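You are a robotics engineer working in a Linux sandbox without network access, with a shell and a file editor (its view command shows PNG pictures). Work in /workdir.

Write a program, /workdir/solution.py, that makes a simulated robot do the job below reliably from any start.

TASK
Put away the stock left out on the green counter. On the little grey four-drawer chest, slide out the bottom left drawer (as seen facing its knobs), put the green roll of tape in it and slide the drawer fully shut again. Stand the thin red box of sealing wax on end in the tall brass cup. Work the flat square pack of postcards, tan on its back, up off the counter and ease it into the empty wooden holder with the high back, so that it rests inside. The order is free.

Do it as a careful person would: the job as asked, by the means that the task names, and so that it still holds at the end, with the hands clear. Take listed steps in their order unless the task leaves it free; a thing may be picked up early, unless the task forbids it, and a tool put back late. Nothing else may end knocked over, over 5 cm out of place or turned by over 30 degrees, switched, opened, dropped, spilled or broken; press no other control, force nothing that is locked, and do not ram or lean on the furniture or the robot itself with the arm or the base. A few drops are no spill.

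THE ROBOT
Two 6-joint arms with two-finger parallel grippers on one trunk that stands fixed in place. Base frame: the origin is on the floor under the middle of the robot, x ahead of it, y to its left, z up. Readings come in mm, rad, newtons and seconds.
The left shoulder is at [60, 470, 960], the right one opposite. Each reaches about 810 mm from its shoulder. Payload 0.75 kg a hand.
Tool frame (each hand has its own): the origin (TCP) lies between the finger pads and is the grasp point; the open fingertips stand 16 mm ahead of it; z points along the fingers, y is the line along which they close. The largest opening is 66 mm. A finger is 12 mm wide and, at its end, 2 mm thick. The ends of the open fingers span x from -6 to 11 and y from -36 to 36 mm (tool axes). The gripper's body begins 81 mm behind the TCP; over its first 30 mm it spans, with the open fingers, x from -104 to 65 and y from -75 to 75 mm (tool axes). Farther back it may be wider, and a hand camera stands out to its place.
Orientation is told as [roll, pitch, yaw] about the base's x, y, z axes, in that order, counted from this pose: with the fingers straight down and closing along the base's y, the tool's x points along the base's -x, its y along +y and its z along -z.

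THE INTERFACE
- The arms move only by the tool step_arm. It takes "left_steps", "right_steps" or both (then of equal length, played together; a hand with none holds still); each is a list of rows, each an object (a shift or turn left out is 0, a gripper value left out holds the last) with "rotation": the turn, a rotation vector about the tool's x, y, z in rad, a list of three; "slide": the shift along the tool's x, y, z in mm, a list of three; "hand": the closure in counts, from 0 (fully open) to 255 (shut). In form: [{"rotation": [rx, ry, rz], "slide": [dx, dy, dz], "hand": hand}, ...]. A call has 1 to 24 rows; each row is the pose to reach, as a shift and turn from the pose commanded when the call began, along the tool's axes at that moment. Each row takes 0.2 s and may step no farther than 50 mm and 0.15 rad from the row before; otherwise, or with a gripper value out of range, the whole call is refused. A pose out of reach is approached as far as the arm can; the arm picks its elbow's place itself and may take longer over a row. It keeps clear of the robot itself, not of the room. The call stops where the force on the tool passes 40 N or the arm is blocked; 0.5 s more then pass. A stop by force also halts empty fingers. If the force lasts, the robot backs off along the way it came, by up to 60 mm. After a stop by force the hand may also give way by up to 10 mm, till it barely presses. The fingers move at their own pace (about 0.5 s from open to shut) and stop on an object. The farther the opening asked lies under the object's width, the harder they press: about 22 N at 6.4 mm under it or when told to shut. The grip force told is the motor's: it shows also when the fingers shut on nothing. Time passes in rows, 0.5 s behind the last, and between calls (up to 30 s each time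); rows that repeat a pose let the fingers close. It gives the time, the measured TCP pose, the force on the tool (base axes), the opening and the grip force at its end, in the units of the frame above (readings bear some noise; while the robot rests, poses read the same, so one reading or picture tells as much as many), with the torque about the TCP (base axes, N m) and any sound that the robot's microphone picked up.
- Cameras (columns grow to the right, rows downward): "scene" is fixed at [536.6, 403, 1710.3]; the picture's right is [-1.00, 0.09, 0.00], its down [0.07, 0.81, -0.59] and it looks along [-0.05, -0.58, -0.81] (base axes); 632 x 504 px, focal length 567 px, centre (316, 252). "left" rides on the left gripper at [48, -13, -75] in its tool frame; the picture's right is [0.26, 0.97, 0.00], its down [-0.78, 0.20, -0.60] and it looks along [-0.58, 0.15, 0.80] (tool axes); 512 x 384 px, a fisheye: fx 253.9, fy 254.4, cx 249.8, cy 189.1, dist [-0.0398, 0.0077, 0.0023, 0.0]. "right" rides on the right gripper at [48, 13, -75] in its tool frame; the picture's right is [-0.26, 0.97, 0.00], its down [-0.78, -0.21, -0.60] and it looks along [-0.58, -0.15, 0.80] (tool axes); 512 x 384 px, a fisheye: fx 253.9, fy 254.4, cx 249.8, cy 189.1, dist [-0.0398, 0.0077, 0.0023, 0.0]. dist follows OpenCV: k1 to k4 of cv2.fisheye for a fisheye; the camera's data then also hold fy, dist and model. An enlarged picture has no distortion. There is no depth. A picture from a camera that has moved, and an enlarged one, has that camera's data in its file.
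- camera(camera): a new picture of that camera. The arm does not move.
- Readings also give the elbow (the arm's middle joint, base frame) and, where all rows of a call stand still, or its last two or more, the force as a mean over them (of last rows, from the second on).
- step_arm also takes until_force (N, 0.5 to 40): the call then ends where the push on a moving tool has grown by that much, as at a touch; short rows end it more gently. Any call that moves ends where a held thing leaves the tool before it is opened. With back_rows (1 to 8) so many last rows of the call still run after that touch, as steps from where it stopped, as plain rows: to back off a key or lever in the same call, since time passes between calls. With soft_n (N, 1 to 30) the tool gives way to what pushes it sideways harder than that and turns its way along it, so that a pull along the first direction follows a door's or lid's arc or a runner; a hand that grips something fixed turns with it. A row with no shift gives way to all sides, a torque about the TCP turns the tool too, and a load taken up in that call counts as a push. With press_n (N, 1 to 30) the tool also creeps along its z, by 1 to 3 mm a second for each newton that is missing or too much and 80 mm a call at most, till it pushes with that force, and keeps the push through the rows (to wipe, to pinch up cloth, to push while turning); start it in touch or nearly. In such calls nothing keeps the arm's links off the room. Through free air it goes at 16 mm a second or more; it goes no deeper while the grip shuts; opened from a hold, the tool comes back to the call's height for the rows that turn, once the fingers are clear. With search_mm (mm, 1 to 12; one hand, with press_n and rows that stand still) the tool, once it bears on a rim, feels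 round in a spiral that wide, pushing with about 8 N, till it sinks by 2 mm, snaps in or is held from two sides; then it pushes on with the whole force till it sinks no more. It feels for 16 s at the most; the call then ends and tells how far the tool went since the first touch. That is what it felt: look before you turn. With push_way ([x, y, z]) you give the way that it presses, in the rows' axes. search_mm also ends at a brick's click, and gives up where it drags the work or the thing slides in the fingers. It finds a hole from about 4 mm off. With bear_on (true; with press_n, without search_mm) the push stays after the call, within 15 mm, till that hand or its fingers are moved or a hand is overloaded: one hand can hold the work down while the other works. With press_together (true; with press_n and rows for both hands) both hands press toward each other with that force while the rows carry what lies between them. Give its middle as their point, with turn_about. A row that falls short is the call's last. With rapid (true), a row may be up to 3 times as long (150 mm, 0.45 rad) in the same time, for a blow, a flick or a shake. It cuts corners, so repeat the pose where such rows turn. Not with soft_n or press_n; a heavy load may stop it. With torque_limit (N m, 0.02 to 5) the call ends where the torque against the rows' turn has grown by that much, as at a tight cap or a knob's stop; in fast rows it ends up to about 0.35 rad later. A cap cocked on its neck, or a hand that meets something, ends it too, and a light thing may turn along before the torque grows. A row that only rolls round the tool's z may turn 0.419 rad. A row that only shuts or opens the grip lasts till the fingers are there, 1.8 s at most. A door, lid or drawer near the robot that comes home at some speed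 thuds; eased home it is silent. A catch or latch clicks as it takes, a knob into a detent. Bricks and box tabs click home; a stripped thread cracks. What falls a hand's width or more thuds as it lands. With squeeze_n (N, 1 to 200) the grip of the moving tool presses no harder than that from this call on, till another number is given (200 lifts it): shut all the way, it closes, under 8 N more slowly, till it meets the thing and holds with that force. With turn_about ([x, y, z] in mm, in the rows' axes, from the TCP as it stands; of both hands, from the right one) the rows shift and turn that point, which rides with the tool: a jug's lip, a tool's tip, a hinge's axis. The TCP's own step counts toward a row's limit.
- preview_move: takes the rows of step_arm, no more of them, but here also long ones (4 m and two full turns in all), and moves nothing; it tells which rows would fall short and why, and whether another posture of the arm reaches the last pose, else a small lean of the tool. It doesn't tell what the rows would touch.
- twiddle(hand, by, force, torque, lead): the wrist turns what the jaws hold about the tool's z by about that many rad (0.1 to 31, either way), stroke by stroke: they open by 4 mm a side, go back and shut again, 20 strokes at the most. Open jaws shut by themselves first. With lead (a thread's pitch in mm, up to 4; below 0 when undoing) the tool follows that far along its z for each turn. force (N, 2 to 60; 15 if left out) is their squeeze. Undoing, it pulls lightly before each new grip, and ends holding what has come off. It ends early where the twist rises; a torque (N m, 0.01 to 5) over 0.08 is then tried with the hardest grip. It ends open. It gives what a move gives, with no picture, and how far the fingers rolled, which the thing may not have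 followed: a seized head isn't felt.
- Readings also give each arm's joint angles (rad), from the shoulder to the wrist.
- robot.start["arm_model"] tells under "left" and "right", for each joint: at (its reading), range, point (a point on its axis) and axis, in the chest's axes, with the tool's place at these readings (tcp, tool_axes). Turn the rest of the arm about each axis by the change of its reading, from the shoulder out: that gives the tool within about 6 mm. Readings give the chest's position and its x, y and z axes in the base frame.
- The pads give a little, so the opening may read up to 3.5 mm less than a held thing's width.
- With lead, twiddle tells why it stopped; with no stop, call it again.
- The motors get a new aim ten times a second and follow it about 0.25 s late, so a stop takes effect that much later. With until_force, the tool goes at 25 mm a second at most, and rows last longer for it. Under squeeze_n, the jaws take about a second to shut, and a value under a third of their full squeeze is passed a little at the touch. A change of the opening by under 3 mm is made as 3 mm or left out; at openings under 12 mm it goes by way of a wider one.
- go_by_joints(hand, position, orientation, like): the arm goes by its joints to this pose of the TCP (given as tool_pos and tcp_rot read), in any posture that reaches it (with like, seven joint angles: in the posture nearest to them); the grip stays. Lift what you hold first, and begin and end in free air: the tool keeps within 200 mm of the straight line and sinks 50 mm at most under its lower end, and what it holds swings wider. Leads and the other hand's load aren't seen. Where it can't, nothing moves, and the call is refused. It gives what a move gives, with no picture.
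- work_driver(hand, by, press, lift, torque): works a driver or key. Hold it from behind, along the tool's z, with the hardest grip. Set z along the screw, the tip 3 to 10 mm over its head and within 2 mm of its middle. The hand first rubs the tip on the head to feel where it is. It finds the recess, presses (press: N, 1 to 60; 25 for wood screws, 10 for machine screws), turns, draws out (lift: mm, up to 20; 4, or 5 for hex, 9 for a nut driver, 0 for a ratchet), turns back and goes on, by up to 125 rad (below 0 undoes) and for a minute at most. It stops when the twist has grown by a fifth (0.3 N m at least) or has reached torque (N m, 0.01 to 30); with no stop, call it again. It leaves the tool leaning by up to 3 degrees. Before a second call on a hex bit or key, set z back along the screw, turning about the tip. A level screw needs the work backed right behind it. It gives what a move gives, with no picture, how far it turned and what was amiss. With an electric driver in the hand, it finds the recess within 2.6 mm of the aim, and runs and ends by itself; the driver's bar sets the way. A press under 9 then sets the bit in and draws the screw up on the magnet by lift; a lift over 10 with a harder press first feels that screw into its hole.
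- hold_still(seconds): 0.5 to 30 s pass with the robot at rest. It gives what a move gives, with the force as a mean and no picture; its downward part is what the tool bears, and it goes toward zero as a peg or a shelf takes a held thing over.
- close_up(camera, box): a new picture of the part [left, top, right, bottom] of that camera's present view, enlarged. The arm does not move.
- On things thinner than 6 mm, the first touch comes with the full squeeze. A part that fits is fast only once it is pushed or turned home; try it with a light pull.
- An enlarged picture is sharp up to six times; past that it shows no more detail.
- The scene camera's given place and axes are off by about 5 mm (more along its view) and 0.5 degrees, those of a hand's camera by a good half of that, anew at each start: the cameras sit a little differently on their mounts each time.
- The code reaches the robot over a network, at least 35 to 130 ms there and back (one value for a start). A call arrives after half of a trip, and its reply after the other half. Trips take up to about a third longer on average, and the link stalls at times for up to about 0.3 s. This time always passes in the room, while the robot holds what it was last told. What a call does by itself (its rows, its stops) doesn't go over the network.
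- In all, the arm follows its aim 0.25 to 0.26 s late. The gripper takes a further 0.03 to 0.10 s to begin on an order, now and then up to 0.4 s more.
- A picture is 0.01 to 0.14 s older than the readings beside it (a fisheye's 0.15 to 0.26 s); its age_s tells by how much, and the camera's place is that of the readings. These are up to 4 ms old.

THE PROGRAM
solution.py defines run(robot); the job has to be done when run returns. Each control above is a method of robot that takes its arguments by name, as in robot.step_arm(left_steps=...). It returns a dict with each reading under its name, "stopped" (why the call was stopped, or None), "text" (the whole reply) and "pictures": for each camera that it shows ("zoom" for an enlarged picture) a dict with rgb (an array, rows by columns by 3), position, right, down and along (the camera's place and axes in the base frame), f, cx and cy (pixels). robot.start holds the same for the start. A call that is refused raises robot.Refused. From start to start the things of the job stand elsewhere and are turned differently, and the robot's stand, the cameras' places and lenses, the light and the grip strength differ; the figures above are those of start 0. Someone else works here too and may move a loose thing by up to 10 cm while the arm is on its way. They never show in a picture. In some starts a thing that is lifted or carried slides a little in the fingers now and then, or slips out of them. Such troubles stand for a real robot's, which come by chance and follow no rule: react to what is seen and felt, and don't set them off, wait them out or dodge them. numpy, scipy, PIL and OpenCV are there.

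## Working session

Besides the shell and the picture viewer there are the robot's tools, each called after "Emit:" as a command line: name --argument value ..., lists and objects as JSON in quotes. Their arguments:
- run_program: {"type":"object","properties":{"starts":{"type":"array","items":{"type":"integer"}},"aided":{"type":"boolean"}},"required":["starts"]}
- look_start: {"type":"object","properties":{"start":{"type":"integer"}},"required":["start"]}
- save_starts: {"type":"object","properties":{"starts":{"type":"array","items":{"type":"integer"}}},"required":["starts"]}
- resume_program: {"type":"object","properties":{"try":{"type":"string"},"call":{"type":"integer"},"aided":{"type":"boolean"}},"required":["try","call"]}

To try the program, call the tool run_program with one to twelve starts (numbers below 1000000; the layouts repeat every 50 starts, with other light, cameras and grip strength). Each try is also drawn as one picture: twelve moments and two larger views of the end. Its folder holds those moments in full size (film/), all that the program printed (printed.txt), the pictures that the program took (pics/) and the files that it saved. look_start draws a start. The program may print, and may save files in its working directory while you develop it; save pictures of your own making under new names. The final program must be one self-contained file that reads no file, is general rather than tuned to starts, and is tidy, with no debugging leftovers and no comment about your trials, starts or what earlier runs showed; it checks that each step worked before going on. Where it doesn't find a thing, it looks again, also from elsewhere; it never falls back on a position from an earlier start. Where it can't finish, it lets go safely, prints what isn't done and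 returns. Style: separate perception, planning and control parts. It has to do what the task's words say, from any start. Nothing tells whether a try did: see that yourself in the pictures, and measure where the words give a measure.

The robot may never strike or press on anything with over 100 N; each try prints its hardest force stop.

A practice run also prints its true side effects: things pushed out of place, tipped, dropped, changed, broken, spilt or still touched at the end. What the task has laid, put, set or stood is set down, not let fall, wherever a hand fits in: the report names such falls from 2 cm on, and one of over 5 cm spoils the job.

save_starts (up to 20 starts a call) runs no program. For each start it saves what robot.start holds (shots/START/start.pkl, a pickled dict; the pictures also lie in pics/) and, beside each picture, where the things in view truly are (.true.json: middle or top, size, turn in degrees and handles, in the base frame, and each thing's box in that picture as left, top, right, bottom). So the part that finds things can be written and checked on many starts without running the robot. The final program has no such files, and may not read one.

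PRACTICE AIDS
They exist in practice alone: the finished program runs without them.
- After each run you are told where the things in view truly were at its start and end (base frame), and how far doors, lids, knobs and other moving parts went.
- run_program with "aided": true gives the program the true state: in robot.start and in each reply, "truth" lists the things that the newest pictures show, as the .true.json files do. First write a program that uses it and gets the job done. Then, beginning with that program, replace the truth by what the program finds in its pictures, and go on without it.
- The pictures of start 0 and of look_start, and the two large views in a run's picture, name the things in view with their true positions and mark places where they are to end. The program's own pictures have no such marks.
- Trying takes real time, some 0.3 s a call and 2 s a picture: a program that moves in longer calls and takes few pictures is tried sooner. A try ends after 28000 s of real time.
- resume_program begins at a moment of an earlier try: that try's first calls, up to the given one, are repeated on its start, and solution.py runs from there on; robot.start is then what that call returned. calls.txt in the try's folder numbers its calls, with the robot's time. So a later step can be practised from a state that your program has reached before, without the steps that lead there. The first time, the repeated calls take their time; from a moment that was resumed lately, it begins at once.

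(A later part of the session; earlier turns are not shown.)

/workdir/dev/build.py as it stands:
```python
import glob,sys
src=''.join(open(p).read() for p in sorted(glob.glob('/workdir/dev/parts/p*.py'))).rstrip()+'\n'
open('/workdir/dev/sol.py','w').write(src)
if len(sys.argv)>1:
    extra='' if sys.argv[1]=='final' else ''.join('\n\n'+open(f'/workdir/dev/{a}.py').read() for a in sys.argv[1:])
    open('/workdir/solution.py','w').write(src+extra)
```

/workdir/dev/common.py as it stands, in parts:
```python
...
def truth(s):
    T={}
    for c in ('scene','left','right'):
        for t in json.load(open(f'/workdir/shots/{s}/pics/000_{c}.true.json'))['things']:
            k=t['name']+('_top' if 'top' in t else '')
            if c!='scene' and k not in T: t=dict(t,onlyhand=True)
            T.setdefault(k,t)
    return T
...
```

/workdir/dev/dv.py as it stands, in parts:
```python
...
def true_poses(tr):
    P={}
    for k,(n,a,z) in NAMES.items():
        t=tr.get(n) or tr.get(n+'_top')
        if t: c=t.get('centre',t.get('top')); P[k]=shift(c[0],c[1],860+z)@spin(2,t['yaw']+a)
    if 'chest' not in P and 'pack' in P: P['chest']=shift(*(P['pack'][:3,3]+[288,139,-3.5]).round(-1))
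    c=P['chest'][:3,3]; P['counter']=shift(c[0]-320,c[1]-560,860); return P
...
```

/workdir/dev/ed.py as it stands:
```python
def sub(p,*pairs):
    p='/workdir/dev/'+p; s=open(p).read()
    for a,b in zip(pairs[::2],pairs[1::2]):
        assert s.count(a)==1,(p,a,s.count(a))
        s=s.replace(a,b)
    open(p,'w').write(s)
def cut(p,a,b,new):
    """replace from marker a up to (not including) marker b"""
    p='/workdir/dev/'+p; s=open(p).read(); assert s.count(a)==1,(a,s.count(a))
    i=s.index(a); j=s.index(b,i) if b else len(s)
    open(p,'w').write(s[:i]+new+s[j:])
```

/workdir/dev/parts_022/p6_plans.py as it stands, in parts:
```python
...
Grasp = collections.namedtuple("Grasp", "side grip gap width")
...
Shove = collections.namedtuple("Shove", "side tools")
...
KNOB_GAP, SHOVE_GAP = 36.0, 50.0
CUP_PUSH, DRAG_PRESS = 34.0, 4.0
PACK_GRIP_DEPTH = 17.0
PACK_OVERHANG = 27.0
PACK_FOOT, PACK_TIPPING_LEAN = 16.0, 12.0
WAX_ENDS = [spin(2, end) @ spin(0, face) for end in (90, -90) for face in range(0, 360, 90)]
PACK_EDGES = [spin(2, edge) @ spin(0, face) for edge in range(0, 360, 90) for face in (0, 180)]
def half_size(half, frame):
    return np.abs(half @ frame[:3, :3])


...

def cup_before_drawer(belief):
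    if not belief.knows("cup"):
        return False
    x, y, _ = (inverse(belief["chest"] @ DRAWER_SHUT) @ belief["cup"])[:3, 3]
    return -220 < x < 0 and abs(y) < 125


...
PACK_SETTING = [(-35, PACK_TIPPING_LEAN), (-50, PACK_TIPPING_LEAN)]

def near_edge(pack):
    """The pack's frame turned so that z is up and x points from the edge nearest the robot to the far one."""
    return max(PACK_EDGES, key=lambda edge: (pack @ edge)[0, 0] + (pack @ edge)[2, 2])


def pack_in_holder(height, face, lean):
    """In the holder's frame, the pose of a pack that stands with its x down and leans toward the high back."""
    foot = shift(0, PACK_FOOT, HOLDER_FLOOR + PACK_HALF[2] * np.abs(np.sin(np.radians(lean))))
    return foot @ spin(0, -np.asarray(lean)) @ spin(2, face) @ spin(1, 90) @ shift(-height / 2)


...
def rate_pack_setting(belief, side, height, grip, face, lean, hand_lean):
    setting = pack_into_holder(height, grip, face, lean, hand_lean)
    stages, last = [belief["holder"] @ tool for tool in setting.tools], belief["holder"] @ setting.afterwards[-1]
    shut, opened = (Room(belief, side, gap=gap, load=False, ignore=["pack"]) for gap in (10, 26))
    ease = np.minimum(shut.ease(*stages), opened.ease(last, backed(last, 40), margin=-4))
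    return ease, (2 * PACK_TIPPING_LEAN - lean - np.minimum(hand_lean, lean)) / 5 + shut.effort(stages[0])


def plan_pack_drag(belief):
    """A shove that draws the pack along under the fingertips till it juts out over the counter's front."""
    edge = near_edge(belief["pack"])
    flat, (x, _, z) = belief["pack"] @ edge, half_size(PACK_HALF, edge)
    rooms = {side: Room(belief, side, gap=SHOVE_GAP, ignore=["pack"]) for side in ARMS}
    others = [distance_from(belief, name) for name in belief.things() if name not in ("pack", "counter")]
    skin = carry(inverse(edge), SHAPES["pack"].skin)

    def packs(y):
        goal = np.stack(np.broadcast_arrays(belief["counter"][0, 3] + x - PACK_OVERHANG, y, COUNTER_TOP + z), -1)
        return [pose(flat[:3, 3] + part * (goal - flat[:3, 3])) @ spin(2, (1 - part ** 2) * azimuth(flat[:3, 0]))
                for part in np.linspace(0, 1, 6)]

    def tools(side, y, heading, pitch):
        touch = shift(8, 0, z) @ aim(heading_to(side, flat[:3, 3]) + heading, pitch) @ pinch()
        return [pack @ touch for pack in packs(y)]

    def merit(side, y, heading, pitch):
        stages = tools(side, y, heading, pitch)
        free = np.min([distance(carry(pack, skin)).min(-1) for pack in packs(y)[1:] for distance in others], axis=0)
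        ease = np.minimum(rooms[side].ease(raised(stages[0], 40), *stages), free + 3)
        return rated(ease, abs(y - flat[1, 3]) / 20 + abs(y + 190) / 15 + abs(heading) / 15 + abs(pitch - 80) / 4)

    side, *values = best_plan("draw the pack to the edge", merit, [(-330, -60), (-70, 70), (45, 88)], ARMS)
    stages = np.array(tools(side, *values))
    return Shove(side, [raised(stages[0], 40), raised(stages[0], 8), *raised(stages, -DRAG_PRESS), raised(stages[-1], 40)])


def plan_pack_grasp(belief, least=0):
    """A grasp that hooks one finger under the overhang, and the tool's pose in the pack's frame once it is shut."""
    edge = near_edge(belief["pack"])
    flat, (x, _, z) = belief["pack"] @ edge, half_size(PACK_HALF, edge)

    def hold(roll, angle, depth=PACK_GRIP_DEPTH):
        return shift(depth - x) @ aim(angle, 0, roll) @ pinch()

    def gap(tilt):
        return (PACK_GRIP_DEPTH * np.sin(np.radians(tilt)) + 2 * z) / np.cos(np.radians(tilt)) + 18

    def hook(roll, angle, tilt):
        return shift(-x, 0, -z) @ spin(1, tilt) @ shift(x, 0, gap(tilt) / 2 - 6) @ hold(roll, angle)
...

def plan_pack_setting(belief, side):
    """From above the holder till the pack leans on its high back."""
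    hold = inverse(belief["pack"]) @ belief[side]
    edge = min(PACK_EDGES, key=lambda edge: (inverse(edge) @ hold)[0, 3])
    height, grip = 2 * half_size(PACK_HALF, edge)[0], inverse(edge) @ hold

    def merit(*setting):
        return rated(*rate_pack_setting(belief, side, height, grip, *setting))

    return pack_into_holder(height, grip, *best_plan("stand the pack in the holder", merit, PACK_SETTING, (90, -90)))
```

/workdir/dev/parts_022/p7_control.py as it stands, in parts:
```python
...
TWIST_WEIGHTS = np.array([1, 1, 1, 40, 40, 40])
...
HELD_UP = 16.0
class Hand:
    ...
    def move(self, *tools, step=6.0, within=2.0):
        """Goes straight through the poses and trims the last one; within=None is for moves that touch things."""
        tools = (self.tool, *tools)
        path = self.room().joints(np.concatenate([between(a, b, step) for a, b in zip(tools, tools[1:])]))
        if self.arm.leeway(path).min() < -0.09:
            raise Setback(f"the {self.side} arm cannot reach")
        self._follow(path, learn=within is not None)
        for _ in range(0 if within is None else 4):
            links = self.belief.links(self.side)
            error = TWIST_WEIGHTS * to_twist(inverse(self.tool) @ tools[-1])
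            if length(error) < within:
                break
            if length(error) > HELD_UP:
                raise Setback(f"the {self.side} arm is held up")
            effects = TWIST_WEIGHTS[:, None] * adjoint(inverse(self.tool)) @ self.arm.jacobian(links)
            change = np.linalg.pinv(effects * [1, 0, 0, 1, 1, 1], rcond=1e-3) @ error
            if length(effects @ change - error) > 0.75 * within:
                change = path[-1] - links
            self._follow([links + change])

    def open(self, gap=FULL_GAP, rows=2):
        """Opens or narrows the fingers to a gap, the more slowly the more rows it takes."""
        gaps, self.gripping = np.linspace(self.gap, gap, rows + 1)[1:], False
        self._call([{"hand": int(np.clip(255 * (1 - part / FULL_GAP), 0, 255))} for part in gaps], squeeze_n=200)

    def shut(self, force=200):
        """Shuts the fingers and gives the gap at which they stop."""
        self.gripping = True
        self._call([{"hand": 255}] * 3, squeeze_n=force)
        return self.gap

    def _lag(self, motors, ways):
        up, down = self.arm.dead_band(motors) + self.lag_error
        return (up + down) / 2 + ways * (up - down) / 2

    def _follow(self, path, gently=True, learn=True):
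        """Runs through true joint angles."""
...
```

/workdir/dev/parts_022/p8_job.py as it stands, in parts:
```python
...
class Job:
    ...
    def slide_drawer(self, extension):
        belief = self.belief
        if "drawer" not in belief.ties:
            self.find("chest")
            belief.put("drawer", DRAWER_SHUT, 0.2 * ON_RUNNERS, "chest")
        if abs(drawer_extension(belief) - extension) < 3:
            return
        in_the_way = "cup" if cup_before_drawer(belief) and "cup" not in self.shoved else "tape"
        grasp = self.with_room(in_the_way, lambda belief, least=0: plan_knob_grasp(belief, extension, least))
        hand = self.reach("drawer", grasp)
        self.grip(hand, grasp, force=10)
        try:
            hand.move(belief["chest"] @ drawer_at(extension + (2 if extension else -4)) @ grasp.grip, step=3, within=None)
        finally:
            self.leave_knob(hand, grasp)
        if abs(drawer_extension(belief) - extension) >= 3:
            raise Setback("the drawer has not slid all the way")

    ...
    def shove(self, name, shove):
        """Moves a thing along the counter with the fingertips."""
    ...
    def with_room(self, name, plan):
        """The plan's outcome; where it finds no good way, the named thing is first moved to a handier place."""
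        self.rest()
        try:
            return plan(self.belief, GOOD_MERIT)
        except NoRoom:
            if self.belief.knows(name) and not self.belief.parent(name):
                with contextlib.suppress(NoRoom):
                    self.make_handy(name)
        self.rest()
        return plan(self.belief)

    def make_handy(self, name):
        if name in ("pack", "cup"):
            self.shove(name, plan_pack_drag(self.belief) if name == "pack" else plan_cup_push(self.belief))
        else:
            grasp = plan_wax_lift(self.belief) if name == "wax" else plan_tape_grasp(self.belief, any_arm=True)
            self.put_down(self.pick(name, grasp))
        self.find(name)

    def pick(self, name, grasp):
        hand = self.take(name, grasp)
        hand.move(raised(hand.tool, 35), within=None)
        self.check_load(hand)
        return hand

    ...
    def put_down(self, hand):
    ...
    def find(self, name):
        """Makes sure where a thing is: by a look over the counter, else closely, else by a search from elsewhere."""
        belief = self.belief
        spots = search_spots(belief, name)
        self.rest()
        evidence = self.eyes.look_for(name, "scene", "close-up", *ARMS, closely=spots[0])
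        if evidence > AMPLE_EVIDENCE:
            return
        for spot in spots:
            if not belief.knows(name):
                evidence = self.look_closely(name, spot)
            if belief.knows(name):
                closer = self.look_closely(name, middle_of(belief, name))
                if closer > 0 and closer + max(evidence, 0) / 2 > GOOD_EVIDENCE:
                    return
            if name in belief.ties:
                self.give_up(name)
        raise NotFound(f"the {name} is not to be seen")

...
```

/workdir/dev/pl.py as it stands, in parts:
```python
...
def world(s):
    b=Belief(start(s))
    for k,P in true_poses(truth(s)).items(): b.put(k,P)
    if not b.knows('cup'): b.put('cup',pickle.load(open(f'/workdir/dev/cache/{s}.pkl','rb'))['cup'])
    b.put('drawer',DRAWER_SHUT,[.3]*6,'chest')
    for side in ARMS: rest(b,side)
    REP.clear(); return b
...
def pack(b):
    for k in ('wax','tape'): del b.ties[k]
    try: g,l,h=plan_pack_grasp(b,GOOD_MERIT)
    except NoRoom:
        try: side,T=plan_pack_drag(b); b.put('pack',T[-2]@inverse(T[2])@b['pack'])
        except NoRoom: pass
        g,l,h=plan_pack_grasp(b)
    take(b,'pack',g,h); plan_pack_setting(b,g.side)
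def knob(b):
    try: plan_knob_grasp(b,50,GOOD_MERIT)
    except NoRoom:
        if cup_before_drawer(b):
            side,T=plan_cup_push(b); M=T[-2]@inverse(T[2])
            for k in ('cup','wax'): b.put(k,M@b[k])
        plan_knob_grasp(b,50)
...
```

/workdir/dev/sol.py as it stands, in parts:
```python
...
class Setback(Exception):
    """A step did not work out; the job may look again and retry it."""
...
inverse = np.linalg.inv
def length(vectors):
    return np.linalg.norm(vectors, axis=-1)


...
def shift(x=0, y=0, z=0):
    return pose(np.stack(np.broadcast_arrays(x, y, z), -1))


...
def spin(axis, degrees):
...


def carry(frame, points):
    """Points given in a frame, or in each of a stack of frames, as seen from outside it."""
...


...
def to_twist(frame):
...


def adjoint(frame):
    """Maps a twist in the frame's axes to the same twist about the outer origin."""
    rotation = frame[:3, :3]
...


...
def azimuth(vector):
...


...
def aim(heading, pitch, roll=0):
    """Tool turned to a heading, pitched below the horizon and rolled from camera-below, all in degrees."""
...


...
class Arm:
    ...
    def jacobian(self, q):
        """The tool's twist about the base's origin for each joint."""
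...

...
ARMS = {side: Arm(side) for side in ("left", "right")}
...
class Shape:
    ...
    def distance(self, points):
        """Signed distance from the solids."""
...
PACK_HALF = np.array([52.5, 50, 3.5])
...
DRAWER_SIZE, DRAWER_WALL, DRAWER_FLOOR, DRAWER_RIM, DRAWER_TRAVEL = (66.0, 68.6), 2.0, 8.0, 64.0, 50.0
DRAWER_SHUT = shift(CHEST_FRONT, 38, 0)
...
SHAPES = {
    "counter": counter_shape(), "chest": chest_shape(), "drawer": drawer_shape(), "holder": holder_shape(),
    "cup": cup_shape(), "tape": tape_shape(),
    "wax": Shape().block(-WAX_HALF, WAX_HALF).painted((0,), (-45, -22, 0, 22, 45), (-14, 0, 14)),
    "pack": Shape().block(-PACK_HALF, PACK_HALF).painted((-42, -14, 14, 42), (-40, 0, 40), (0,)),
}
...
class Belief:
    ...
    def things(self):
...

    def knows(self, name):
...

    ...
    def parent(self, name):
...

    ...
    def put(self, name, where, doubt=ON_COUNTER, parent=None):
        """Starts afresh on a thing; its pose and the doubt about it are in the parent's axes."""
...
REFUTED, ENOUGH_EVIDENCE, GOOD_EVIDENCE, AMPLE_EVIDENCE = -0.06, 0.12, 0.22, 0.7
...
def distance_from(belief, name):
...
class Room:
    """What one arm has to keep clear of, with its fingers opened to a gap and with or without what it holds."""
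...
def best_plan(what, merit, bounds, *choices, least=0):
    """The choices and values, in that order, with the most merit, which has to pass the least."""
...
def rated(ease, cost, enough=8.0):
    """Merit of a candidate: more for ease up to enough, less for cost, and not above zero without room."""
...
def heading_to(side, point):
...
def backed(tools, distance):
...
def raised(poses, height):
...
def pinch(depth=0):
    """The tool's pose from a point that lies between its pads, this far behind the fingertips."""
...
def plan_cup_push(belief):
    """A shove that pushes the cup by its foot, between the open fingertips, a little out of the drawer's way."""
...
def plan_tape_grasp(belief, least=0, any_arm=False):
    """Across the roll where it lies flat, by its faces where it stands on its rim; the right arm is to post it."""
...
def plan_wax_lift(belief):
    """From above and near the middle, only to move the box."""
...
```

```bash
cd /workdir/dev; cat > /tmp/e.py <<'E'
import sys; sys.path.insert(0,'/workdir/dev')
from ed import *
sub('parts/p6_plans.py',
'PACK_OVERHANG = 27.0\n','PACK_FOOTING = 23.0\n')
cut('parts/p6_plans.py','def near_edge(pack):','def pack_in_holder','''def handy_edges(pack):
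    """The pack's frames with z up whose x points away from a raised edge, or else away from the robot."""
    return [edge for edge in PACK_EDGES if (pack @ edge)[2, 2] > 0 and (pack @ edge)[:3, 0] @ [1, 0, -5] > 0.5]


''')
cut('parts/p6_plans.py','def plan_pack_drag(belief):','def plan_pack_setting','''def plan_pack_drag(belief):
    """A shove that draws the pack along under the fingertips till it juts out over the counter's front."""
    pack = belief["pack"]
    face = pack @ spin(0, 180 * (pack[2, 2] < 0))
    face = face @ spin(2, -azimuth(face[:3, 0])) @ shift(8, 0, PACK_HALF[2])
    rooms = {side: Room(belief, side, gap=SHOVE_GAP, ignore=["pack"]) for side in ARMS}
    others = [distance_from(belief, name) for name in belief.things() if name not in ("pack", "counter")]
    skin = carry(pack, SHAPES["pack"].skin)

    def shifts(y):
        return [shift(part * (belief["counter"][0, 3] + PACK_FOOTING - pack[0, 3]), part * (y - pack[1, 3]))
                for part in np.linspace(0, 1, 6)]

    def tools(side, y, heading, pitch):
        return [way @ face @ aim(heading_to(side, pack[:3, 3]) + heading, pitch) @ pinch() for way in shifts(y)]

    def merit(side, y, heading, pitch):
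        stages = tools(side, y, heading, pitch)
        free = np.min([distance(carry(way, skin)).min(-1) for way in shifts(y)[1:] for distance in others], axis=0)
        ease = np.minimum(rooms[side].ease(raised(stages[0], 40), *stages), free + 3)
        return rated(ease, abs(y - pack[1, 3]) / 20 + abs(y + 190) / 15 + abs(heading) / 15 + abs(pitch - 80) / 4)

    side, *values = best_plan("draw the pack to the edge", merit, [(-330, -60), (-70, 70), (45, 88)], ARMS)
    stages = np.array(tools(side, *values))
    return Shove(side, [raised(stages[0], 40), raised(stages[0], 8), *raised(stages, -DRAG_PRESS), raised(stages[-1], 40)])


def plan_pack_grasp(belief, least=0):
    """A grasp that hooks one finger under a free edge, and the tool's poses in the pack's frame: tipping it, and shut."""
    pack, z = belief["pack"], PACK_HALF[2]
    room = Room(belief, "right", gap=36, ignore=["pack"])

    def hold(x, roll, angle, along):
        return shift(PACK_GRIP_DEPTH - x, along) @ aim(angle, 0, roll) @ pinch()

    def gap(tilt):
        return (PACK_GRIP_DEPTH * np.sin(np.radians(tilt)) + 2 * z) / np.cos(np.radians(tilt)) + 18

    def hook(x, tilt):
        return shift(-x, 0, -z) @ spin(1, tilt) @ shift(x, 0, gap(tilt) / 2 - 6)

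    def merit(edge, roll, face, angle, along, tilt, *setting):
        x = half_size(PACK_HALF, edge)[0]
        grip = hold(x, roll, angle, along)
        ease, cost = rate_pack_setting(belief, room.side, 2 * x, grip, face, *setting)
        grasp = pack @ edge @ hook(x, tilt) @ grip
        reaching = 2.5 * room.ease(grasp, backed(grasp, 35), raised(grasp, 80))
        return rated(np.minimum(ease, reaching), cost + abs(angle) / 8 + abs(along) / 4 + tilt / 4)

    edge, roll, _, angle, along, tilt, *_ = best_plan("take the pack", merit, [(-50, 50), (-30, 30), (8, 45), *PACK_SETTING],
                                                      handy_edges(pack), (90, -90), (90, -90), least=least)
    x = half_size(PACK_HALF, edge)[0]
    grip, tipped = hold(x, roll, angle, along), shift(x, 0, -z) @ spin(1, tilt) @ shift(-x, 0, z)
    return Grasp(room.side, edge @ hook(x, tilt) @ grip, gap(tilt), 2 * z), edge @ tipped @ grip, edge @ grip


''')
sub('parts/p7_control.py','''        self._follow(path, learn=within is not None)
        for _ in range(0 if within is None else 4):
            links = self.belief.links(self.side)
            error = TWIST_WEIGHTS * to_twist(inverse(self.tool) @ tools[-1])
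            if length(error) < within:
                break
            if length(error) > HELD_UP:
                raise Setback(f"the {self.side} arm is held up")
            effects = TWIST_WEIGHTS[:, None] * adjoint(inverse(self.tool)) @ self.arm.jacobian(links)
            change = np.linalg.pinv(effects * [1, 0, 0, 1, 1, 1], rcond=1e-3) @ error
            if length(effects @ change - error) > 0.75 * within:
                change = path[-1] - links
            self._follow([links + change])
''','''        learnt = self.lag_error.copy()
        self._follow(path, learn=within is not None)
        if within is not None and (miss := self._trim(tools[-1], path[-1], within)) > within:
            self.lag_error = learnt
            if miss > HELD_UP:
                raise Setback(f"the {self.side} arm is held up")
''','''    def _lag(self, motors, ways):''','''    def _trim(self, tool, joints, within):
        """Nudges the tool nearer to a pose, sparing the stickiest joints if it can; gives by how much it still misses."""
        for left in range(4, -1, -1):
            links = self.belief.links(self.side)
            error = TWIST_WEIGHTS * to_twist(inverse(self.tool) @ tool)
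            if not left or not within < length(error) < HELD_UP:
                return length(error)
            effects = TWIST_WEIGHTS[:, None] * adjoint(inverse(self.tool)) @ self.arm.jacobian(links)
            change = np.linalg.pinv(effects * [1, 0, 0, 1, 1, 1], rcond=1e-3) @ error
            self._follow([links + change if length(effects @ change - error) < 0.75 * within else joints])

    def _lag(self, motors, ways):''')
sub('parts/p8_job.py','''        if evidence > AMPLE_EVIDENCE:
            return
''','''        if evidence > (GOOD_EVIDENCE if belief.parent(name) else AMPLE_EVIDENCE):
            return
''','''closer + max(evidence, 0) / 2 > GOOD_EVIDENCE:''','''closer + max(evidence, 0) / 2 > (ENOUGH_EVIDENCE if belief.parent(name) else GOOD_EVIDENCE):''')
E
./py /tmp/e.py; python3 build.py; python3 - <<'E'
s=open('/workdir/dev/pl.py').read()
s=s.replace("try: side,T=plan_pack_drag(b); b.put('pack',T[-2]@inverse(T[2])@b['pack'])","try: side,T=plan_pack_drag(b); b.put('pack',T[-2]@inverse(T[2])@b['pack'])")
s=s.replace("def knob(b):","""def askew(b):
    import os
    P=b['pack']; th=float(os.environ.get('TH',40)); b.put('pack',shift(45,10)@P@spin(2,th)); pack(b)
def knob(b):""")
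open('/workdir/dev/pl.py','w').write(s)
E
(./py pl.py pack 0 3 7 12 20 25 33 41 > /tmp/o1 &  TH=40 ./py pl.py askew 0 3 7 20 25 >/tmp/o2; TH=-30 ./py pl.py askew 0 3 7 20 25 >>/tmp/o2; wait); cat /tmp/o1 /tmp/o2
```

```text
0 FAIL(take the pack) draw:111 [right,-190,0,80] take:91 [-90,90,-28,0,27,-15,-2] stand:102 [90,-14,8]
3 take:104 [90,90,0,0,31,12,12] stand:111 [-90,11,12]
7 take:104 [-90,-90,16,0,25,12,12] stand:111 [-90,12,12]
12 take:99 [90,-90,-1,0,30,-6,2] stand:105 [90,-6,-6]
20 take:105 [-90,90,0,0,30,12,12] stand:112 [90,12,12]
25 take:97 [90,90,2,0,30,-4,7] stand:103 [90,-4,4]
33 take:106 [-90,-90,0,0,30,12,12] stand:113 [-90,12,12]
41 take:105 [90,90,-1,0,30,12,12] stand:111 [-90,12,12]
0 FAIL(take the pack) draw:112 [right,-190,0,80] take:90 [-90,90,-29,0,29,-14,-12] stand:101 [90,-14,-13]
3 FAIL(take the pack) draw:106 [right,-115,0,80] take:104 [90,90,0,0,30,12,12] stand:110 [-90,11,12]
7 FAIL(take the pack) draw:112 [right,-190,0,80] take:103 [-90,-90,17,1,23,10,9] stand:111 [-90,12,12]
20 FAIL(take the pack) draw:112 [right,-190,0,80] take:105 [90,90,0,0,30,11,11] stand:111 [90,12,12]
25 FAIL(take the pack) draw:112 [right,-190,0,80] take:97 [-90,-90,-3,0,30,-4,8] stand:103 [-90,-4,3]
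0 FAIL(take the pack) draw:112 [right,-190,0,80] take:94 [90,90,-30,0,11,-16,-13] stand:102 [90,-14,-16]
3 FAIL(take the pack) draw:110 [right,-180,0,80] take:104 [90,90,1,0,30,12,12] stand:111 [-90,11,11]
7 FAIL(take the pack) draw:112 [right,-190,0,80] take:107 [90,90,-20,0,8,11,11] stand:113 [90,12,12]
20 FAIL(take the pack) draw:112 [right,-190,0,80] take:105 [90,90,0,0,30,12,12] stand:113 [90,12,12]
25 FAIL(take the pack) draw:112 [right,-190,0,80] take:97 [-90,-90,-2,0,30,-4,2] stand:105 [-90,-4,12]
```

```bash
cd /workdir/dev; cat > /tmp/e.py <<'E'
import sys; sys.path.insert(0,'/workdir/dev')
from ed import *
sub('parts/p6_plans.py',
'cost + abs(angle) / 8 + abs(along) / 4 + tilt / 4)','cost + abs(angle) / 8 + abs(along) / 4 + tilt / 4, 10)',
'''def cup_before_drawer(belief):
    if not belief.knows("cup"):
        return False
    x, y, _ = (inverse(belief["chest"] @ DRAWER_SHUT) @ belief["cup"])[:3, 3]
    return -220 < x < 0 and abs(y) < 125
''','''def before_drawer(belief, name, ahead, aside):
    """Whether a thing stands on the counter within so much of the shut drawer's front."""
    if not belief.knows(name) or belief.parent(name):
        return False
    x, y, _ = (inverse(belief["chest"] @ DRAWER_SHUT) @ belief[name])[:3, 3]
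    return -ahead < x < 0 and abs(y) < aside
''')
sub('parts/p8_job.py','''        in_the_way = "cup" if cup_before_drawer(belief) and "cup" not in self.shoved else "tape"
''','''        if extension and before_drawer(belief, "tape", DRAWER_TRAVEL + 35, 60):
            self.make_handy("tape")
        in_the_way = "cup" if before_drawer(belief, "cup", 220, 125) and "cup" not in self.shoved else "tape"
''')
E
./py /tmp/e.py; sed -i "s/cup_before_drawer(b)/before_drawer(b,'cup',220,125)/" pl.py; python3 build.py; grep -n "DRAWER_SHUT =\|DRAWER_TRAVEL =\|KNOB\b.*=\|KNOB," parts/p2*.py; cat > /tmp/t.py <<'E'
import sys; sys.path.insert(0,'/workdir/dev')
from dv import *
o=[]
for s in range(50):
    if s==46: continue
    P=true_poses(truth(s))
    if 'tape' in P: o.append((inverse(P['chest']@DRAWER_SHUT)@P['tape'])[:2,3])
o=np.array(o); print(o[np.argsort(-o[:,0])][:8])
E
./py /tmp/t.py; ./py pl.py pack 0 3 7 12 25
```

```text
233:KNOB = np.array([-KNOB_OUT, 0, 34.5])
234:DRAWER_SIZE, DRAWER_WALL, DRAWER_FLOOR, DRAWER_RIM, DRAWER_TRAVEL = (66.0, 68.6), 2.0, 8.0, 64.0, 50.0
235:DRAWER_SHUT = shift(CHEST_FRONT, 38, 0)
[[-102.  114.]
 [-103.   50.]
 [-106.   18.]
 [-115.   84.]
 [-118.  120.]
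 [-122.   58.]
 [-123.   58.]
 [-126.  107.]]
0 take:95 [90,90,-39,0,26,-11,-8] stand:103 [90,-10,6]
3 take:108 [-90,-90,-1,0,31,12,12] stand:111 [-90,12,12]
7 take:108 [-90,-90,13,0,26,11,12] stand:111 [-90,12,12]
12 take:102 [90,-90,0,0,31,-7,6] stand:105 [90,-7,12]
25 take:101 [90,90,2,0,31,-5,1] stand:103 [90,-4,-2]
```

```bash
cd /workdir/dev; cat > /tmp/e.py <<'E'
import sys; sys.path.insert(0,'/workdir/dev')
from ed import *
sub('parts/p8_job.py','''            self.make_handy("tape")
        in_the_way''','''            self.make_handy("tape")
        in_the_way''',
'''            if self.belief.knows(name) and not self.belief.parent(name):
                with contextlib.suppress(NoRoom):
                    self.make_handy(name)
''','''            if self.belief.knows(name) and not self.belief.parent(name):
                self.make_handy(name)
''','''    def make_handy(self, name):
        if name in ("pack", "cup"):
            self.shove(name, plan_pack_drag(self.belief) if name == "pack" else plan_cup_push(self.belief))
        else:
            grasp = plan_wax_lift(self.belief) if name == "wax" else plan_tape_grasp(self.belief, any_arm=True)
            self.put_down(self.pick(name, grasp))
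        self.find(name)
''','''    def make_handy(self, name):
        """Moves a thing to a better place on the counter, if there is room for that."""
        with contextlib.suppress(NoRoom):
            if name in ("pack", "cup"):
                self.shove(name, plan_pack_drag(self.belief) if name == "pack" else plan_cup_push(self.belief))
            else:
                grasp = plan_wax_lift(self.belief) if name == "wax" else plan_tape_grasp(self.belief, any_arm=True)
                self.put_down(self.pick(name, grasp))
            self.find(name)
''')
E
./py /tmp/e.py; python3 build.py harness drop main; cp -r parts parts_025
```

```text
(no output)
```

Emit:
run_program --starts '[300,320,341,305,317,329]' --aided true

```text
start 300: the program ran to its end; ended at 712 s after 395 calls; force stops 0; side effects: none; picture: runs/025_start300/film.png
truly, at the start (base frame, mm): third small drawer middle [647.0, -32.0, 888.0], slid to 0.0 (shut 0.0, open 50.0); washi tape roll middle [402.0, 2.0, 867.0], turned -132.0 degrees; third small drawer tray top [647.0, -32.0, 868.0], turned -90.0 degrees; sealing wax box middle [466.0, 113.0, 883.0], turned -99.0 degrees; brass cup top [709.0, 109.0, 864.0], turned 98.0 degrees; postcard pack middle [362.0, -209.0, 863.0], turned -90.0 degrees; postcard box top [631.0, -246.0, 865.0], turned -29.0 degrees; first small drawer middle [647.0, -32.0, 953.0], slid to 0.0 (shut 0.0, open 50.0); second small drawer middle [647.0, -108.0, 953.0], slid to 0.0 (shut 0.0, open 50.0); add key middle [593.0, 347.0, 965.0], slid to -0.0 (shut 0.0, open 3.0); small drawer chest middle [650.0, -70.0, 927.0], turned -90.0 degrees
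truly, at the end (base frame, mm): third small drawer middle [648.0, -32.0, 888.0], slid to -0.0 (shut 0.0, open 50.0); third small drawer tray top [648.0, -32.0, 868.0], turned -91.0 degrees; sealing wax box middle [706.0, 111.0, 918.0], turned -22.0 degrees; brass cup top [709.0, 109.0, 864.0], turned 98.0 degrees; postcard pack middle [647.0, -215.0, 916.0], turned 151.0 degrees; postcard box top [631.0, -246.0, 865.0], turned -29.0 degrees; cash drawer middle [533.0, 469.0, 889.0], slid to 0.0 (shut 0.0, open 170.0); cash register middle [600.0, 470.0, 960.0], turned -90.0 degrees; postcard box middle [631.0, -246.0, 901.0], turned -29.0 degrees
truly, parts that move: third small drawer slides from 0 (shut) to 50 (open) mm: 0 at the start, 0 to 50 on the way, -0 at the end; first small drawer slides from 0 (shut) to 50 (open) mm: 0 at the start, 0 to 0 on the way, 0 at the end; second small drawer slides from 0 (shut) to 50 (open) mm: 0 at the start, 0 to 0.1 on the way, 0.1 at the end; add key slides from 0 (shut) to 3 (open) mm: -0 at the start, -0 to -0 on the way, -0 at the end; zero key slides from 0 (shut) to 3 (open) mm: -0 at the start, -0 to -0 on the way, -0 at the end; one key slides from 0 (shut) to 3 (open) mm: -0 at the start, -0 to -0 on the way, -0 at the end; cash drawer slides from 0 (shut) to 170 (open) mm: 0 at the start, 0 to 0 on the way, 0 at the end; clear key slides from 0 (shut) to 3 (open) mm: -0 at the start, -0 to -0 on the way, -0 at the end
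Setback: test drop.
Setback: there is no room to stand the wax in the cup.
Setback: there is no room to stand the wax in the cup.
Setback: there is no room to stand the wax in the cup.
Setback: test drop.
Setback: test drop.

start 320: the program ran to its end; ended at 600 s after 323 calls; force stops 0; side effects: none; picture: runs/025_start320/film.png
truly, at the start (base frame, mm): third small drawer middle [597.0, -32.0, 888.0], slid to 0.0 (shut 0.0, open 50.0); washi tape roll middle [385.0, 40.0, 867.0], turned -22.0 degrees; third small drawer tray top [597.0, -32.0, 868.0], turned -90.0 degrees; sealing wax box middle [297.0, 131.0, 883.0], turned 15.0 degrees; postcard pack middle [312.0, -209.0, 863.0], turned -90.0 degrees; postcard box top [511.0, -293.0, 865.0], turned 61.0 degrees; brass cup middle [552.0, 139.0, 910.0], turned -90.0 degrees; cash key middle [501.0, 347.0, 965.0], slid to -0.0 (shut 0.0, open 3.0); second small drawer middle [597.0, -108.0, 953.0], slid to 0.0 (shut 0.0, open 50.0); first small drawer middle [597.0, -32.0, 953.0], slid to 0.0 (shut 0.0, open 50.0); postcard box middle [511.0, -293.0, 901.0], turned 61.0 degrees; add key middle [543.0, 347.0, 965.0], slid to -0.0 (shut 0.0, open 3.0); small drawer chest middle [600.0, -70.0, 927.0], turned -90.0 degrees; three key middle [501.0, 392.0, 965.0], slid to -0.0 (shut 0.0, open 3.0); fourth small drawer middle [597.0, -108.0, 888.0], slid to 0.0 (shut 0.0, open 50.0); clear key middle [585.0, 347.0, 965.0], slid to -0.0 (shut 0.0, open 3.0)
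truly, at the end (base frame, mm): third small drawer middle [597.0, -33.0, 888.0], slid to -0.0 (shut 0.0, open 50.0); third small drawer tray top [597.0, -33.0, 868.0], turned -90.0 degrees; sealing wax box middle [550.0, 141.0, 918.0], turned -123.0 degrees; postcard pack middle [480.0, -276.0, 916.0], turned -119.0 degrees; postcard box top [511.0, -293.0, 865.0], turned 61.0 degrees; cash key middle [501.0, 347.0, 965.0], slid to -0.0 (shut 0.0, open 3.0); three key middle [501.0, 392.0, 965.0], slid to -0.0 (shut 0.0, open 3.0); zero key middle [459.0, 470.0, 965.0], slid to -0.0 (shut 0.0, open 3.0); two key middle [501.0, 431.0, 965.0], slid to -0.0 (shut 0.0, open 3.0); add key middle [543.0, 347.0, 965.0], slid to -0.0 (shut 0.0, open 3.0); postcard box middle [511.0, -293.0, 901.0], turned 61.0 degrees; one key middle [501.0, 470.0, 965.0], slid to -0.0 (shut 0.0, open 3.0); six key middle [543.0, 392.0, 965.0], slid to -0.0 (shut 0.0, open 3.0); five key middle [543.0, 431.0, 965.0], slid to -0.0 (shut 0.0, open 3.0); cash drawer middle [483.0, 469.0, 889.0], slid to 0.0 (shut 0.0, open 170.0); clear key middle [585.0, 347.0, 965.0], slid to -0.0 (shut 0.0, open 3.0)
truly, parts that move: third small drawer slides from 0 (shut) to 50 (open) mm: 0 at the start, 0 to 50 on the way, -0 at the end; cash key slides from 0 (shut) to 3 (open) mm: -0 at the start, -0 to -0 on the way, -0 at the end; second small drawer slides from 0 (shut) to 50 (open) mm: 0 at the start, 0 to 0 on the way, 0 at the end; first small drawer slides from 0 (shut) to 50 (open) mm: 0 at the start, 0 to 0 on the way, 0 at the end; add key slides from 0 (shut) to 3 (open) mm: -0 at the start, -0 to -0 on the way, -0 at the end; three key slides from 0 (shut) to 3 (open) mm: -0 at the start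, -0 to -0 on the way, -0 at the end; fourth small drawer slides from 0 (shut) to 50 (open) mm: 0 at the start, 0 to 0 on the way, 0 at the end; clear key slides from 0 (shut) to 3 (open) mm: -0 at the start, -0 to -0 on the way, -0 at the end
Setback: test drop.
Setback: test drop.
Setback: test drop.

start 341: the program ran to its end; ended at 520 s after 290 calls; force stops 0; side effects: none; picture: runs/025_start341/film.png
truly, at the start (base frame, mm): third small drawer middle [597.0, -82.0, 888.0], slid to 0.0 (shut 0.0, open 50.0); washi tape roll middle [358.0, -25.0, 867.0], turned -172.0 degrees; third small drawer tray top [597.0, -82.0, 868.0], turned -90.0 degrees; sealing wax box middle [440.0, 159.0, 883.0], turned -135.0 degrees; brass cup top [627.0, 24.0, 864.0], turned -178.0 degrees; postcard pack middle [312.0, -259.0, 863.0], turned -90.0 degrees; postcard box top [448.0, -300.0, 865.0], turned 6.0 degrees; postcard box middle [448.0, -300.0, 901.0], turned 6.0 degrees; cash key middle [501.0, 297.0, 965.0], slid to -0.0 (shut 0.0, open 3.0); add key middle [543.0, 297.0, 965.0], slid to -0.0 (shut 0.0, open 3.0); second small drawer middle [596.0, -158.0, 953.0], slid to 0.0 (shut 0.0, open 50.0); three key middle [501.0, 342.0, 965.0], slid to -0.0 (shut 0.0, open 3.0); first small drawer middle [597.0, -82.0, 953.0], slid to 0.0 (shut 0.0, open 50.0); small drawer chest middle [600.0, -120.0, 927.0], turned -90.0 degrees; six key middle [543.0, 342.0, 965.0], slid to -0.0 (shut 0.0, open 3.0); clear key middle [585.0, 297.0, 965.0], slid to -0.0 (shut 0.0, open 3.0)
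truly, at the end (base frame, mm): third small drawer middle [598.0, -82.0, 888.0], slid to -0.0 (shut 0.0, open 50.0); third small drawer tray top [598.0, -82.0, 868.0], turned -90.0 degrees; sealing wax box middle [626.0, 23.0, 918.0], turned 58.0 degrees; brass cup top [627.0, 24.0, 864.0], turned -178.0 degrees; postcard pack middle [444.0, -267.0, 913.0], turned 96.0 degrees; postcard box top [448.0, -300.0, 865.0], turned 6.0 degrees; zero key middle [459.0, 420.0, 965.0], slid to -0.0 (shut 0.0, open 3.0); cash key middle [501.0, 297.0, 965.0], slid to -0.0 (shut 0.0, open 3.0); three key middle [501.0, 342.0, 965.0], slid to -0.0 (shut 0.0, open 3.0); postcard box middle [448.0, -300.0, 901.0], turned 6.0 degrees; two key middle [501.0, 381.0, 965.0], slid to -0.0 (shut 0.0, open 3.0); one key middle [501.0, 420.0, 965.0], slid to -0.0 (shut 0.0, open 3.0); add key middle [543.0, 297.0, 965.0], slid to -0.0 (shut 0.0, open 3.0); six key middle [543.0, 342.0, 965.0], slid to -0.0 (shut 0.0, open 3.0); five key middle [543.0, 381.0, 965.0], slid to -0.0 (shut 0.0, open 3.0); cash drawer middle [483.0, 419.0, 889.0], slid to 0.0 (shut 0.0, open 170.0)
truly, parts that move: third small drawer slides from 0 (shut) to 50 (open) mm: 0 at the start, 0 to 50 on the way, -0 at the end; cash key slides from 0 (shut) to 3 (open) mm: -0 at the start, -0 to -0 on the way, -0 at the end; add key slides from 0 (shut) to 3 (open) mm: -0 at the start, -0 to -0 on the way, -0 at the end; second small drawer slides from 0 (shut) to 50 (open) mm: 0 at the start, 0 to 0 on the way, 0 at the end; three key slides from 0 (shut) to 3 (open) mm: -0 at the start, -0 to -0 on the way, -0 at the end; first small drawer slides from 0 (shut) to 50 (open) mm: 0 at the start, 0 to 0 on the way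, 0 at the end; six key slides from 0 (shut) to 3 (open) mm: -0 at the start, -0 to -0 on the way, -0 at the end; clear key slides from 0 (shut) to 3 (open) mm: -0 at the start, -0 to -0 on the way, -0 at the end
Setback: test drop.
Setback: test drop.
Setback: test drop.

start 305: the program ran to its end; ended at 541 s after 320 calls; force stops 0; side effects: none; picture: runs/025_start305/film.png
truly, at the start (base frame, mm): third small drawer middle [597.0, -32.0, 888.0], slid to 0.0 (shut 0.0, open 50.0); washi tape roll middle [306.0, 28.0, 867.0], turned 118.0 degrees; third small drawer tray top [597.0, -32.0, 868.0], turned -90.0 degrees; sealing wax box middle [342.0, 153.0, 883.0], turned 173.0 degrees; brass cup top [548.0, 236.0, 864.0], turned 27.0 degrees; postcard pack middle [312.0, -209.0, 863.0], turned -90.0 degrees; postcard box top [470.0, -275.0, 865.0], turned -106.0 degrees; postcard box middle [470.0, -275.0, 901.0], turned -106.0 degrees; second small drawer middle [597.0, -108.0, 953.0], slid to 0.0 (shut 0.0, open 50.0); first small drawer middle [597.0, -32.0, 953.0], slid to 0.0 (shut 0.0, open 50.0); cash key middle [501.0, 347.0, 965.0], slid to -0.0 (shut 0.0, open 3.0); brass cup middle [548.0, 236.0, 910.0], turned 27.0 degrees; small drawer chest middle [600.0, -70.0, 927.0], turned -90.0 degrees; fourth small drawer middle [597.0, -108.0, 888.0], slid to 0.0 (shut 0.0, open 50.0); add key middle [543.0, 347.0, 965.0], slid to -0.0 (shut 0.0, open 3.0); three key middle [501.0, 392.0, 965.0], slid to -0.0 (shut 0.0, open 3.0)
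truly, at the end (base frame, mm): third small drawer middle [599.0, -31.0, 888.0], slid to -0.0 (shut 0.0, open 50.0); third small drawer tray top [599.0, -31.0, 868.0], turned -91.0 degrees; sealing wax box middle [549.0, 236.0, 918.0], turned 78.0 degrees; brass cup top [548.0, 236.0, 864.0], turned 27.0 degrees; postcard pack middle [496.0, -285.0, 911.0], turned -16.0 degrees; postcard box top [470.0, -275.0, 865.0], turned -106.0 degrees; cash key middle [501.0, 347.0, 965.0], slid to -0.0 (shut 0.0, open 3.0); three key middle [501.0, 392.0, 965.0], slid to -0.0 (shut 0.0, open 3.0); zero key middle [459.0, 470.0, 965.0], slid to -0.0 (shut 0.0, open 3.0); postcard box middle [470.0, -275.0, 901.0], turned -106.0 degrees; add key middle [543.0, 347.0, 965.0], slid to -0.0 (shut 0.0, open 3.0); six key middle [543.0, 392.0, 965.0], slid to -0.0 (shut 0.0, open 3.0); cash drawer middle [483.0, 469.0, 889.0], slid to 0.0 (shut 0.0, open 170.0); brass cup middle [548.0, 236.0, 910.0], turned 27.0 degrees; clear key middle [585.0, 347.0, 965.0], slid to -0.0 (shut 0.0, open 3.0); nine key middle [585.0, 392.0, 965.0], slid to -0.0 (shut 0.0, open 3.0)
truly, parts that move: third small drawer slides from 0 (shut) to 50 (open) mm: 0 at the start, 0 to 50 on the way, -0 at the end; second small drawer slides from 0 (shut) to 50 (open) mm: 0 at the start, 0 to 0.1 on the way, 0.1 at the end; first small drawer slides from 0 (shut) to 50 (open) mm: 0 at the start, 0 to 0 on the way, 0 at the end; cash key slides from 0 (shut) to 3 (open) mm: -0 at the start, -0 to -0 on the way, -0 at the end; fourth small drawer slides from 0 (shut) to 50 (open) mm: 0 at the start, 0 to 0.1 on the way, 0.1 at the end; add key slides from 0 (shut) to 3 (open) mm: -0 at the start, -0 to -0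 on the way, -0 at the end; three key slides from 0 (shut) to 3 (open) mm: -0 at the start, -0 to -0 on the way, -0 at the end; two key slides from 0 (shut) to 3 (open) mm: -0 at the start, -0 to -0 on the way, -0 at the end
Setback: test drop.
Setback: test drop.
Setback: the tape has moved.
Setback: test drop.

start 317: the program ran to its end; ended at 567 s after 317 calls; force stops 0; side effects: none; picture: runs/025_start317/film.png
truly, at the start (base frame, mm): third small drawer middle [547.0, -82.0, 888.0], slid to 0.0 (shut 0.0, open 50.0); washi tape roll middle [274.0, -25.0, 867.0], turned -25.0 degrees; third small drawer tray top [547.0, -82.0, 868.0], turned -90.0 degrees; sealing wax box middle [289.0, 84.0, 883.0], turned -50.0 degrees; brass cup top [568.0, 82.0, 864.0], turned -153.0 degrees; postcard pack middle [262.0, -259.0, 863.0], turned -90.0 degrees; postcard box top [512.0, -302.0, 865.0], turned 177.0 degrees; zero key middle [409.0, 420.0, 965.0], slid to -0.0 (shut 0.0, open 3.0); one key middle [451.0, 420.0, 965.0], slid to -0.0 (shut 0.0, open 3.0); two key middle [451.0, 381.0, 965.0], slid to -0.0 (shut 0.0, open 3.0); four key middle [493.0, 420.0, 965.0], slid to -0.0 (shut 0.0, open 3.0); five key middle [493.0, 381.0, 965.0], slid to -0.0 (shut 0.0, open 3.0); three key middle [451.0, 342.0, 965.0], slid to -0.0 (shut 0.0, open 3.0); seven key middle [535.0, 420.0, 965.0], slid to -0.0 (shut 0.0, open 3.0); receipt roll lid middle [594.0, 520.0, 1034.0], turned to -0.0 degrees (shut 0.0, open 105.0); six key middle [493.0, 342.0, 965.0], slid to -0.0 (shut 0.0, open 3.0)
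truly, at the end (base frame, mm): third small drawer middle [547.0, -81.0, 888.0], slid to 0.0 (shut 0.0, open 50.0); third small drawer tray top [548.0, -81.0, 868.0], turned -90.0 degrees; sealing wax box middle [568.0, 82.0, 918.0], turned -51.0 degrees; brass cup top [568.0, 82.0, 864.0], turned -153.0 degrees; postcard pack middle [506.0, -336.0, 916.0], turned -3.0 degrees; postcard box top [512.0, -302.0, 865.0], turned 177.0 degrees; cash key middle [451.0, 297.0, 965.0], slid to -0.0 (shut 0.0, open 3.0); zero key middle [409.0, 420.0, 965.0], slid to -0.0 (shut 0.0, open 3.0); three key middle [451.0, 342.0, 965.0], slid to -0.0 (shut 0.0, open 3.0); two dollar coin middle [372.0, 322.0, 876.0], turned -90.0 degrees; two key middle [451.0, 381.0, 965.0], slid to -0.0 (shut 0.0, open 3.0); one key middle [451.0, 420.0, 965.0], slid to -0.0 (shut 0.0, open 3.0); add key middle [493.0, 297.0, 965.0], slid to -0.0 (shut 0.0, open 3.0); six key middle [493.0, 342.0, 965.0], slid to -0.0 (shut 0.0, open 3.0); five key middle [493.0, 381.0, 965.0], slid to -0.0 (shut 0.0, open 3.0); four key middle [493.0, 420.0, 965.0], slid to -0.0 (shut 0.0, open 3.0)
truly, parts that move: third small drawer slides from 0 (shut) to 50 (open) mm: 0 at the start, 0 to 50 on the way, 0 at the end; zero key slides from 0 (shut) to 3 (open) mm: -0 at the start, -0 to -0 on the way, -0 at the end; one key slides from 0 (shut) to 3 (open) mm: -0 at the start, -0 to -0 on the way, -0 at the end; two key slides from 0 (shut) to 3 (open) mm: -0 at the start, -0 to -0 on the way, -0 at the end; four key slides from 0 (shut) to 3 (open) mm: -0 at the start, -0 to -0 on the way, -0 at the end; five key slides from 0 (shut) to 3 (open) mm: -0 at the start, -0 to -0 on the way, -0 at the end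; three key slides from 0 (shut) to 3 (open) mm: -0 at the start, -0 to -0 on the way, -0 at the end; seven key slides from 0 (shut) to 3 (open) mm: -0 at the start, -0 to -0 on the way, -0 at the end
Setback: test drop.
Setback: test drop.
Setback: test drop.

start 329: the program ran to its end; ended at 869 s after 459 calls; force stops 0; side effects: none; picture: runs/025_start329/film.png
truly, at the start (base frame, mm): third small drawer middle [547.0, -32.0, 888.0], slid to 0.0 (shut 0.0, open 50.0); washi tape roll middle [302.0, 4.0, 867.0], turned 156.0 degrees; third small drawer tray top [547.0, -32.0, 868.0], turned -90.0 degrees; sealing wax box middle [367.0, 114.0, 883.0], turned 78.0 degrees; postcard pack middle [262.0, -209.0, 863.0], turned -90.0 degrees; postcard box top [422.0, -258.0, 865.0], turned 55.0 degrees; postcard box middle [422.0, -258.0, 901.0], turned 55.0 degrees; second small drawer middle [547.0, -108.0, 953.0], slid to 0.0 (shut 0.0, open 50.0); first small drawer middle [547.0, -32.0, 953.0], slid to 0.0 (shut 0.0, open 50.0); cash key middle [451.0, 347.0, 965.0], slid to -0.0 (shut 0.0, open 3.0); small drawer chest middle [550.0, -70.0, 927.0], turned -90.0 degrees; fourth small drawer middle [547.0, -108.0, 888.0], slid to 0.0 (shut 0.0, open 50.0); add key middle [493.0, 347.0, 965.0], slid to -0.0 (shut 0.0, open 3.0); brass cup middle [547.0, 208.0, 910.0], turned -51.0 degrees; three key middle [451.0, 392.0, 965.0], slid to -0.0 (shut 0.0, open 3.0); clear key middle [535.0, 347.0, 965.0], slid to -0.0 (shut 0.0, open 3.0)
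truly, at the end (base frame, mm): third small drawer middle [548.0, -31.0, 888.0], slid to -0.0 (shut 0.0, open 50.0); sealing wax box middle [546.0, 209.0, 918.0], turned -12.0 degrees; postcard pack middle [395.0, -238.0, 913.0], turned 145.0 degrees; postcard box top [423.0, -258.0, 865.0], turned 55.0 degrees; cash key middle [451.0, 347.0, 965.0], slid to -0.0 (shut 0.0, open 3.0); three key middle [451.0, 392.0, 965.0], slid to -0.0 (shut 0.0, open 3.0); two dollar coin middle [372.0, 372.0, 876.0], turned -90.0 degrees; zero key middle [409.0, 470.0, 965.0], slid to -0.0 (shut 0.0, open 3.0); postcard box middle [423.0, -258.0, 901.0], turned 55.0 degrees; two key middle [451.0, 431.0, 965.0], slid to -0.0 (shut 0.0, open 3.0); add key middle [493.0, 347.0, 965.0], slid to -0.0 (shut 0.0, open 3.0); six key middle [493.0, 392.0, 965.0], slid to -0.0 (shut 0.0, open 3.0); one key middle [451.0, 470.0, 965.0], slid to -0.0 (shut 0.0, open 3.0); five key middle [493.0, 431.0, 965.0], slid to -0.0 (shut 0.0, open 3.0); clear key middle [535.0, 347.0, 965.0], slid to -0.0 (shut 0.0, open 3.0); four key middle [493.0, 470.0, 965.0], slid to -0.0 (shut 0.0, open 3.0)
truly, parts that move: third small drawer slides from 0 (shut) to 50 (open) mm: 0 at the start, 0 to 50 on the way, -0 at the end; second small drawer slides from 0 (shut) to 50 (open) mm: 0 at the start, 0 to 0 on the way, 0 at the end; first small drawer slides from 0 (shut) to 50 (open) mm: 0 at the start, 0 to 0 on the way, 0 at the end; cash key slides from 0 (shut) to 3 (open) mm: -0 at the start, -0 to -0 on the way, -0 at the end; fourth small drawer slides from 0 (shut) to 50 (open) mm: 0 at the start, 0 to 0 on the way, 0 at the end; add key slides from 0 (shut) to 3 (open) mm: -0 at the start,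 -0 to -0 on the way, -0 at the end; three key slides from 0 (shut) to 3 (open) mm: -0 at the start, -0 to -0 on the way, -0 at the end; clear key slides from 0 (shut) to 3 (open) mm: -0 at the start, -0 to -0 on the way, -0 at the end
Setback: test drop.
Setback: test drop.
Setback: test drop.
Setback: the pack has moved.
Setback: the pack has moved.
Setback: the pack has moved.
Setback: the pack has moved.
Setback: the pack has moved.
```

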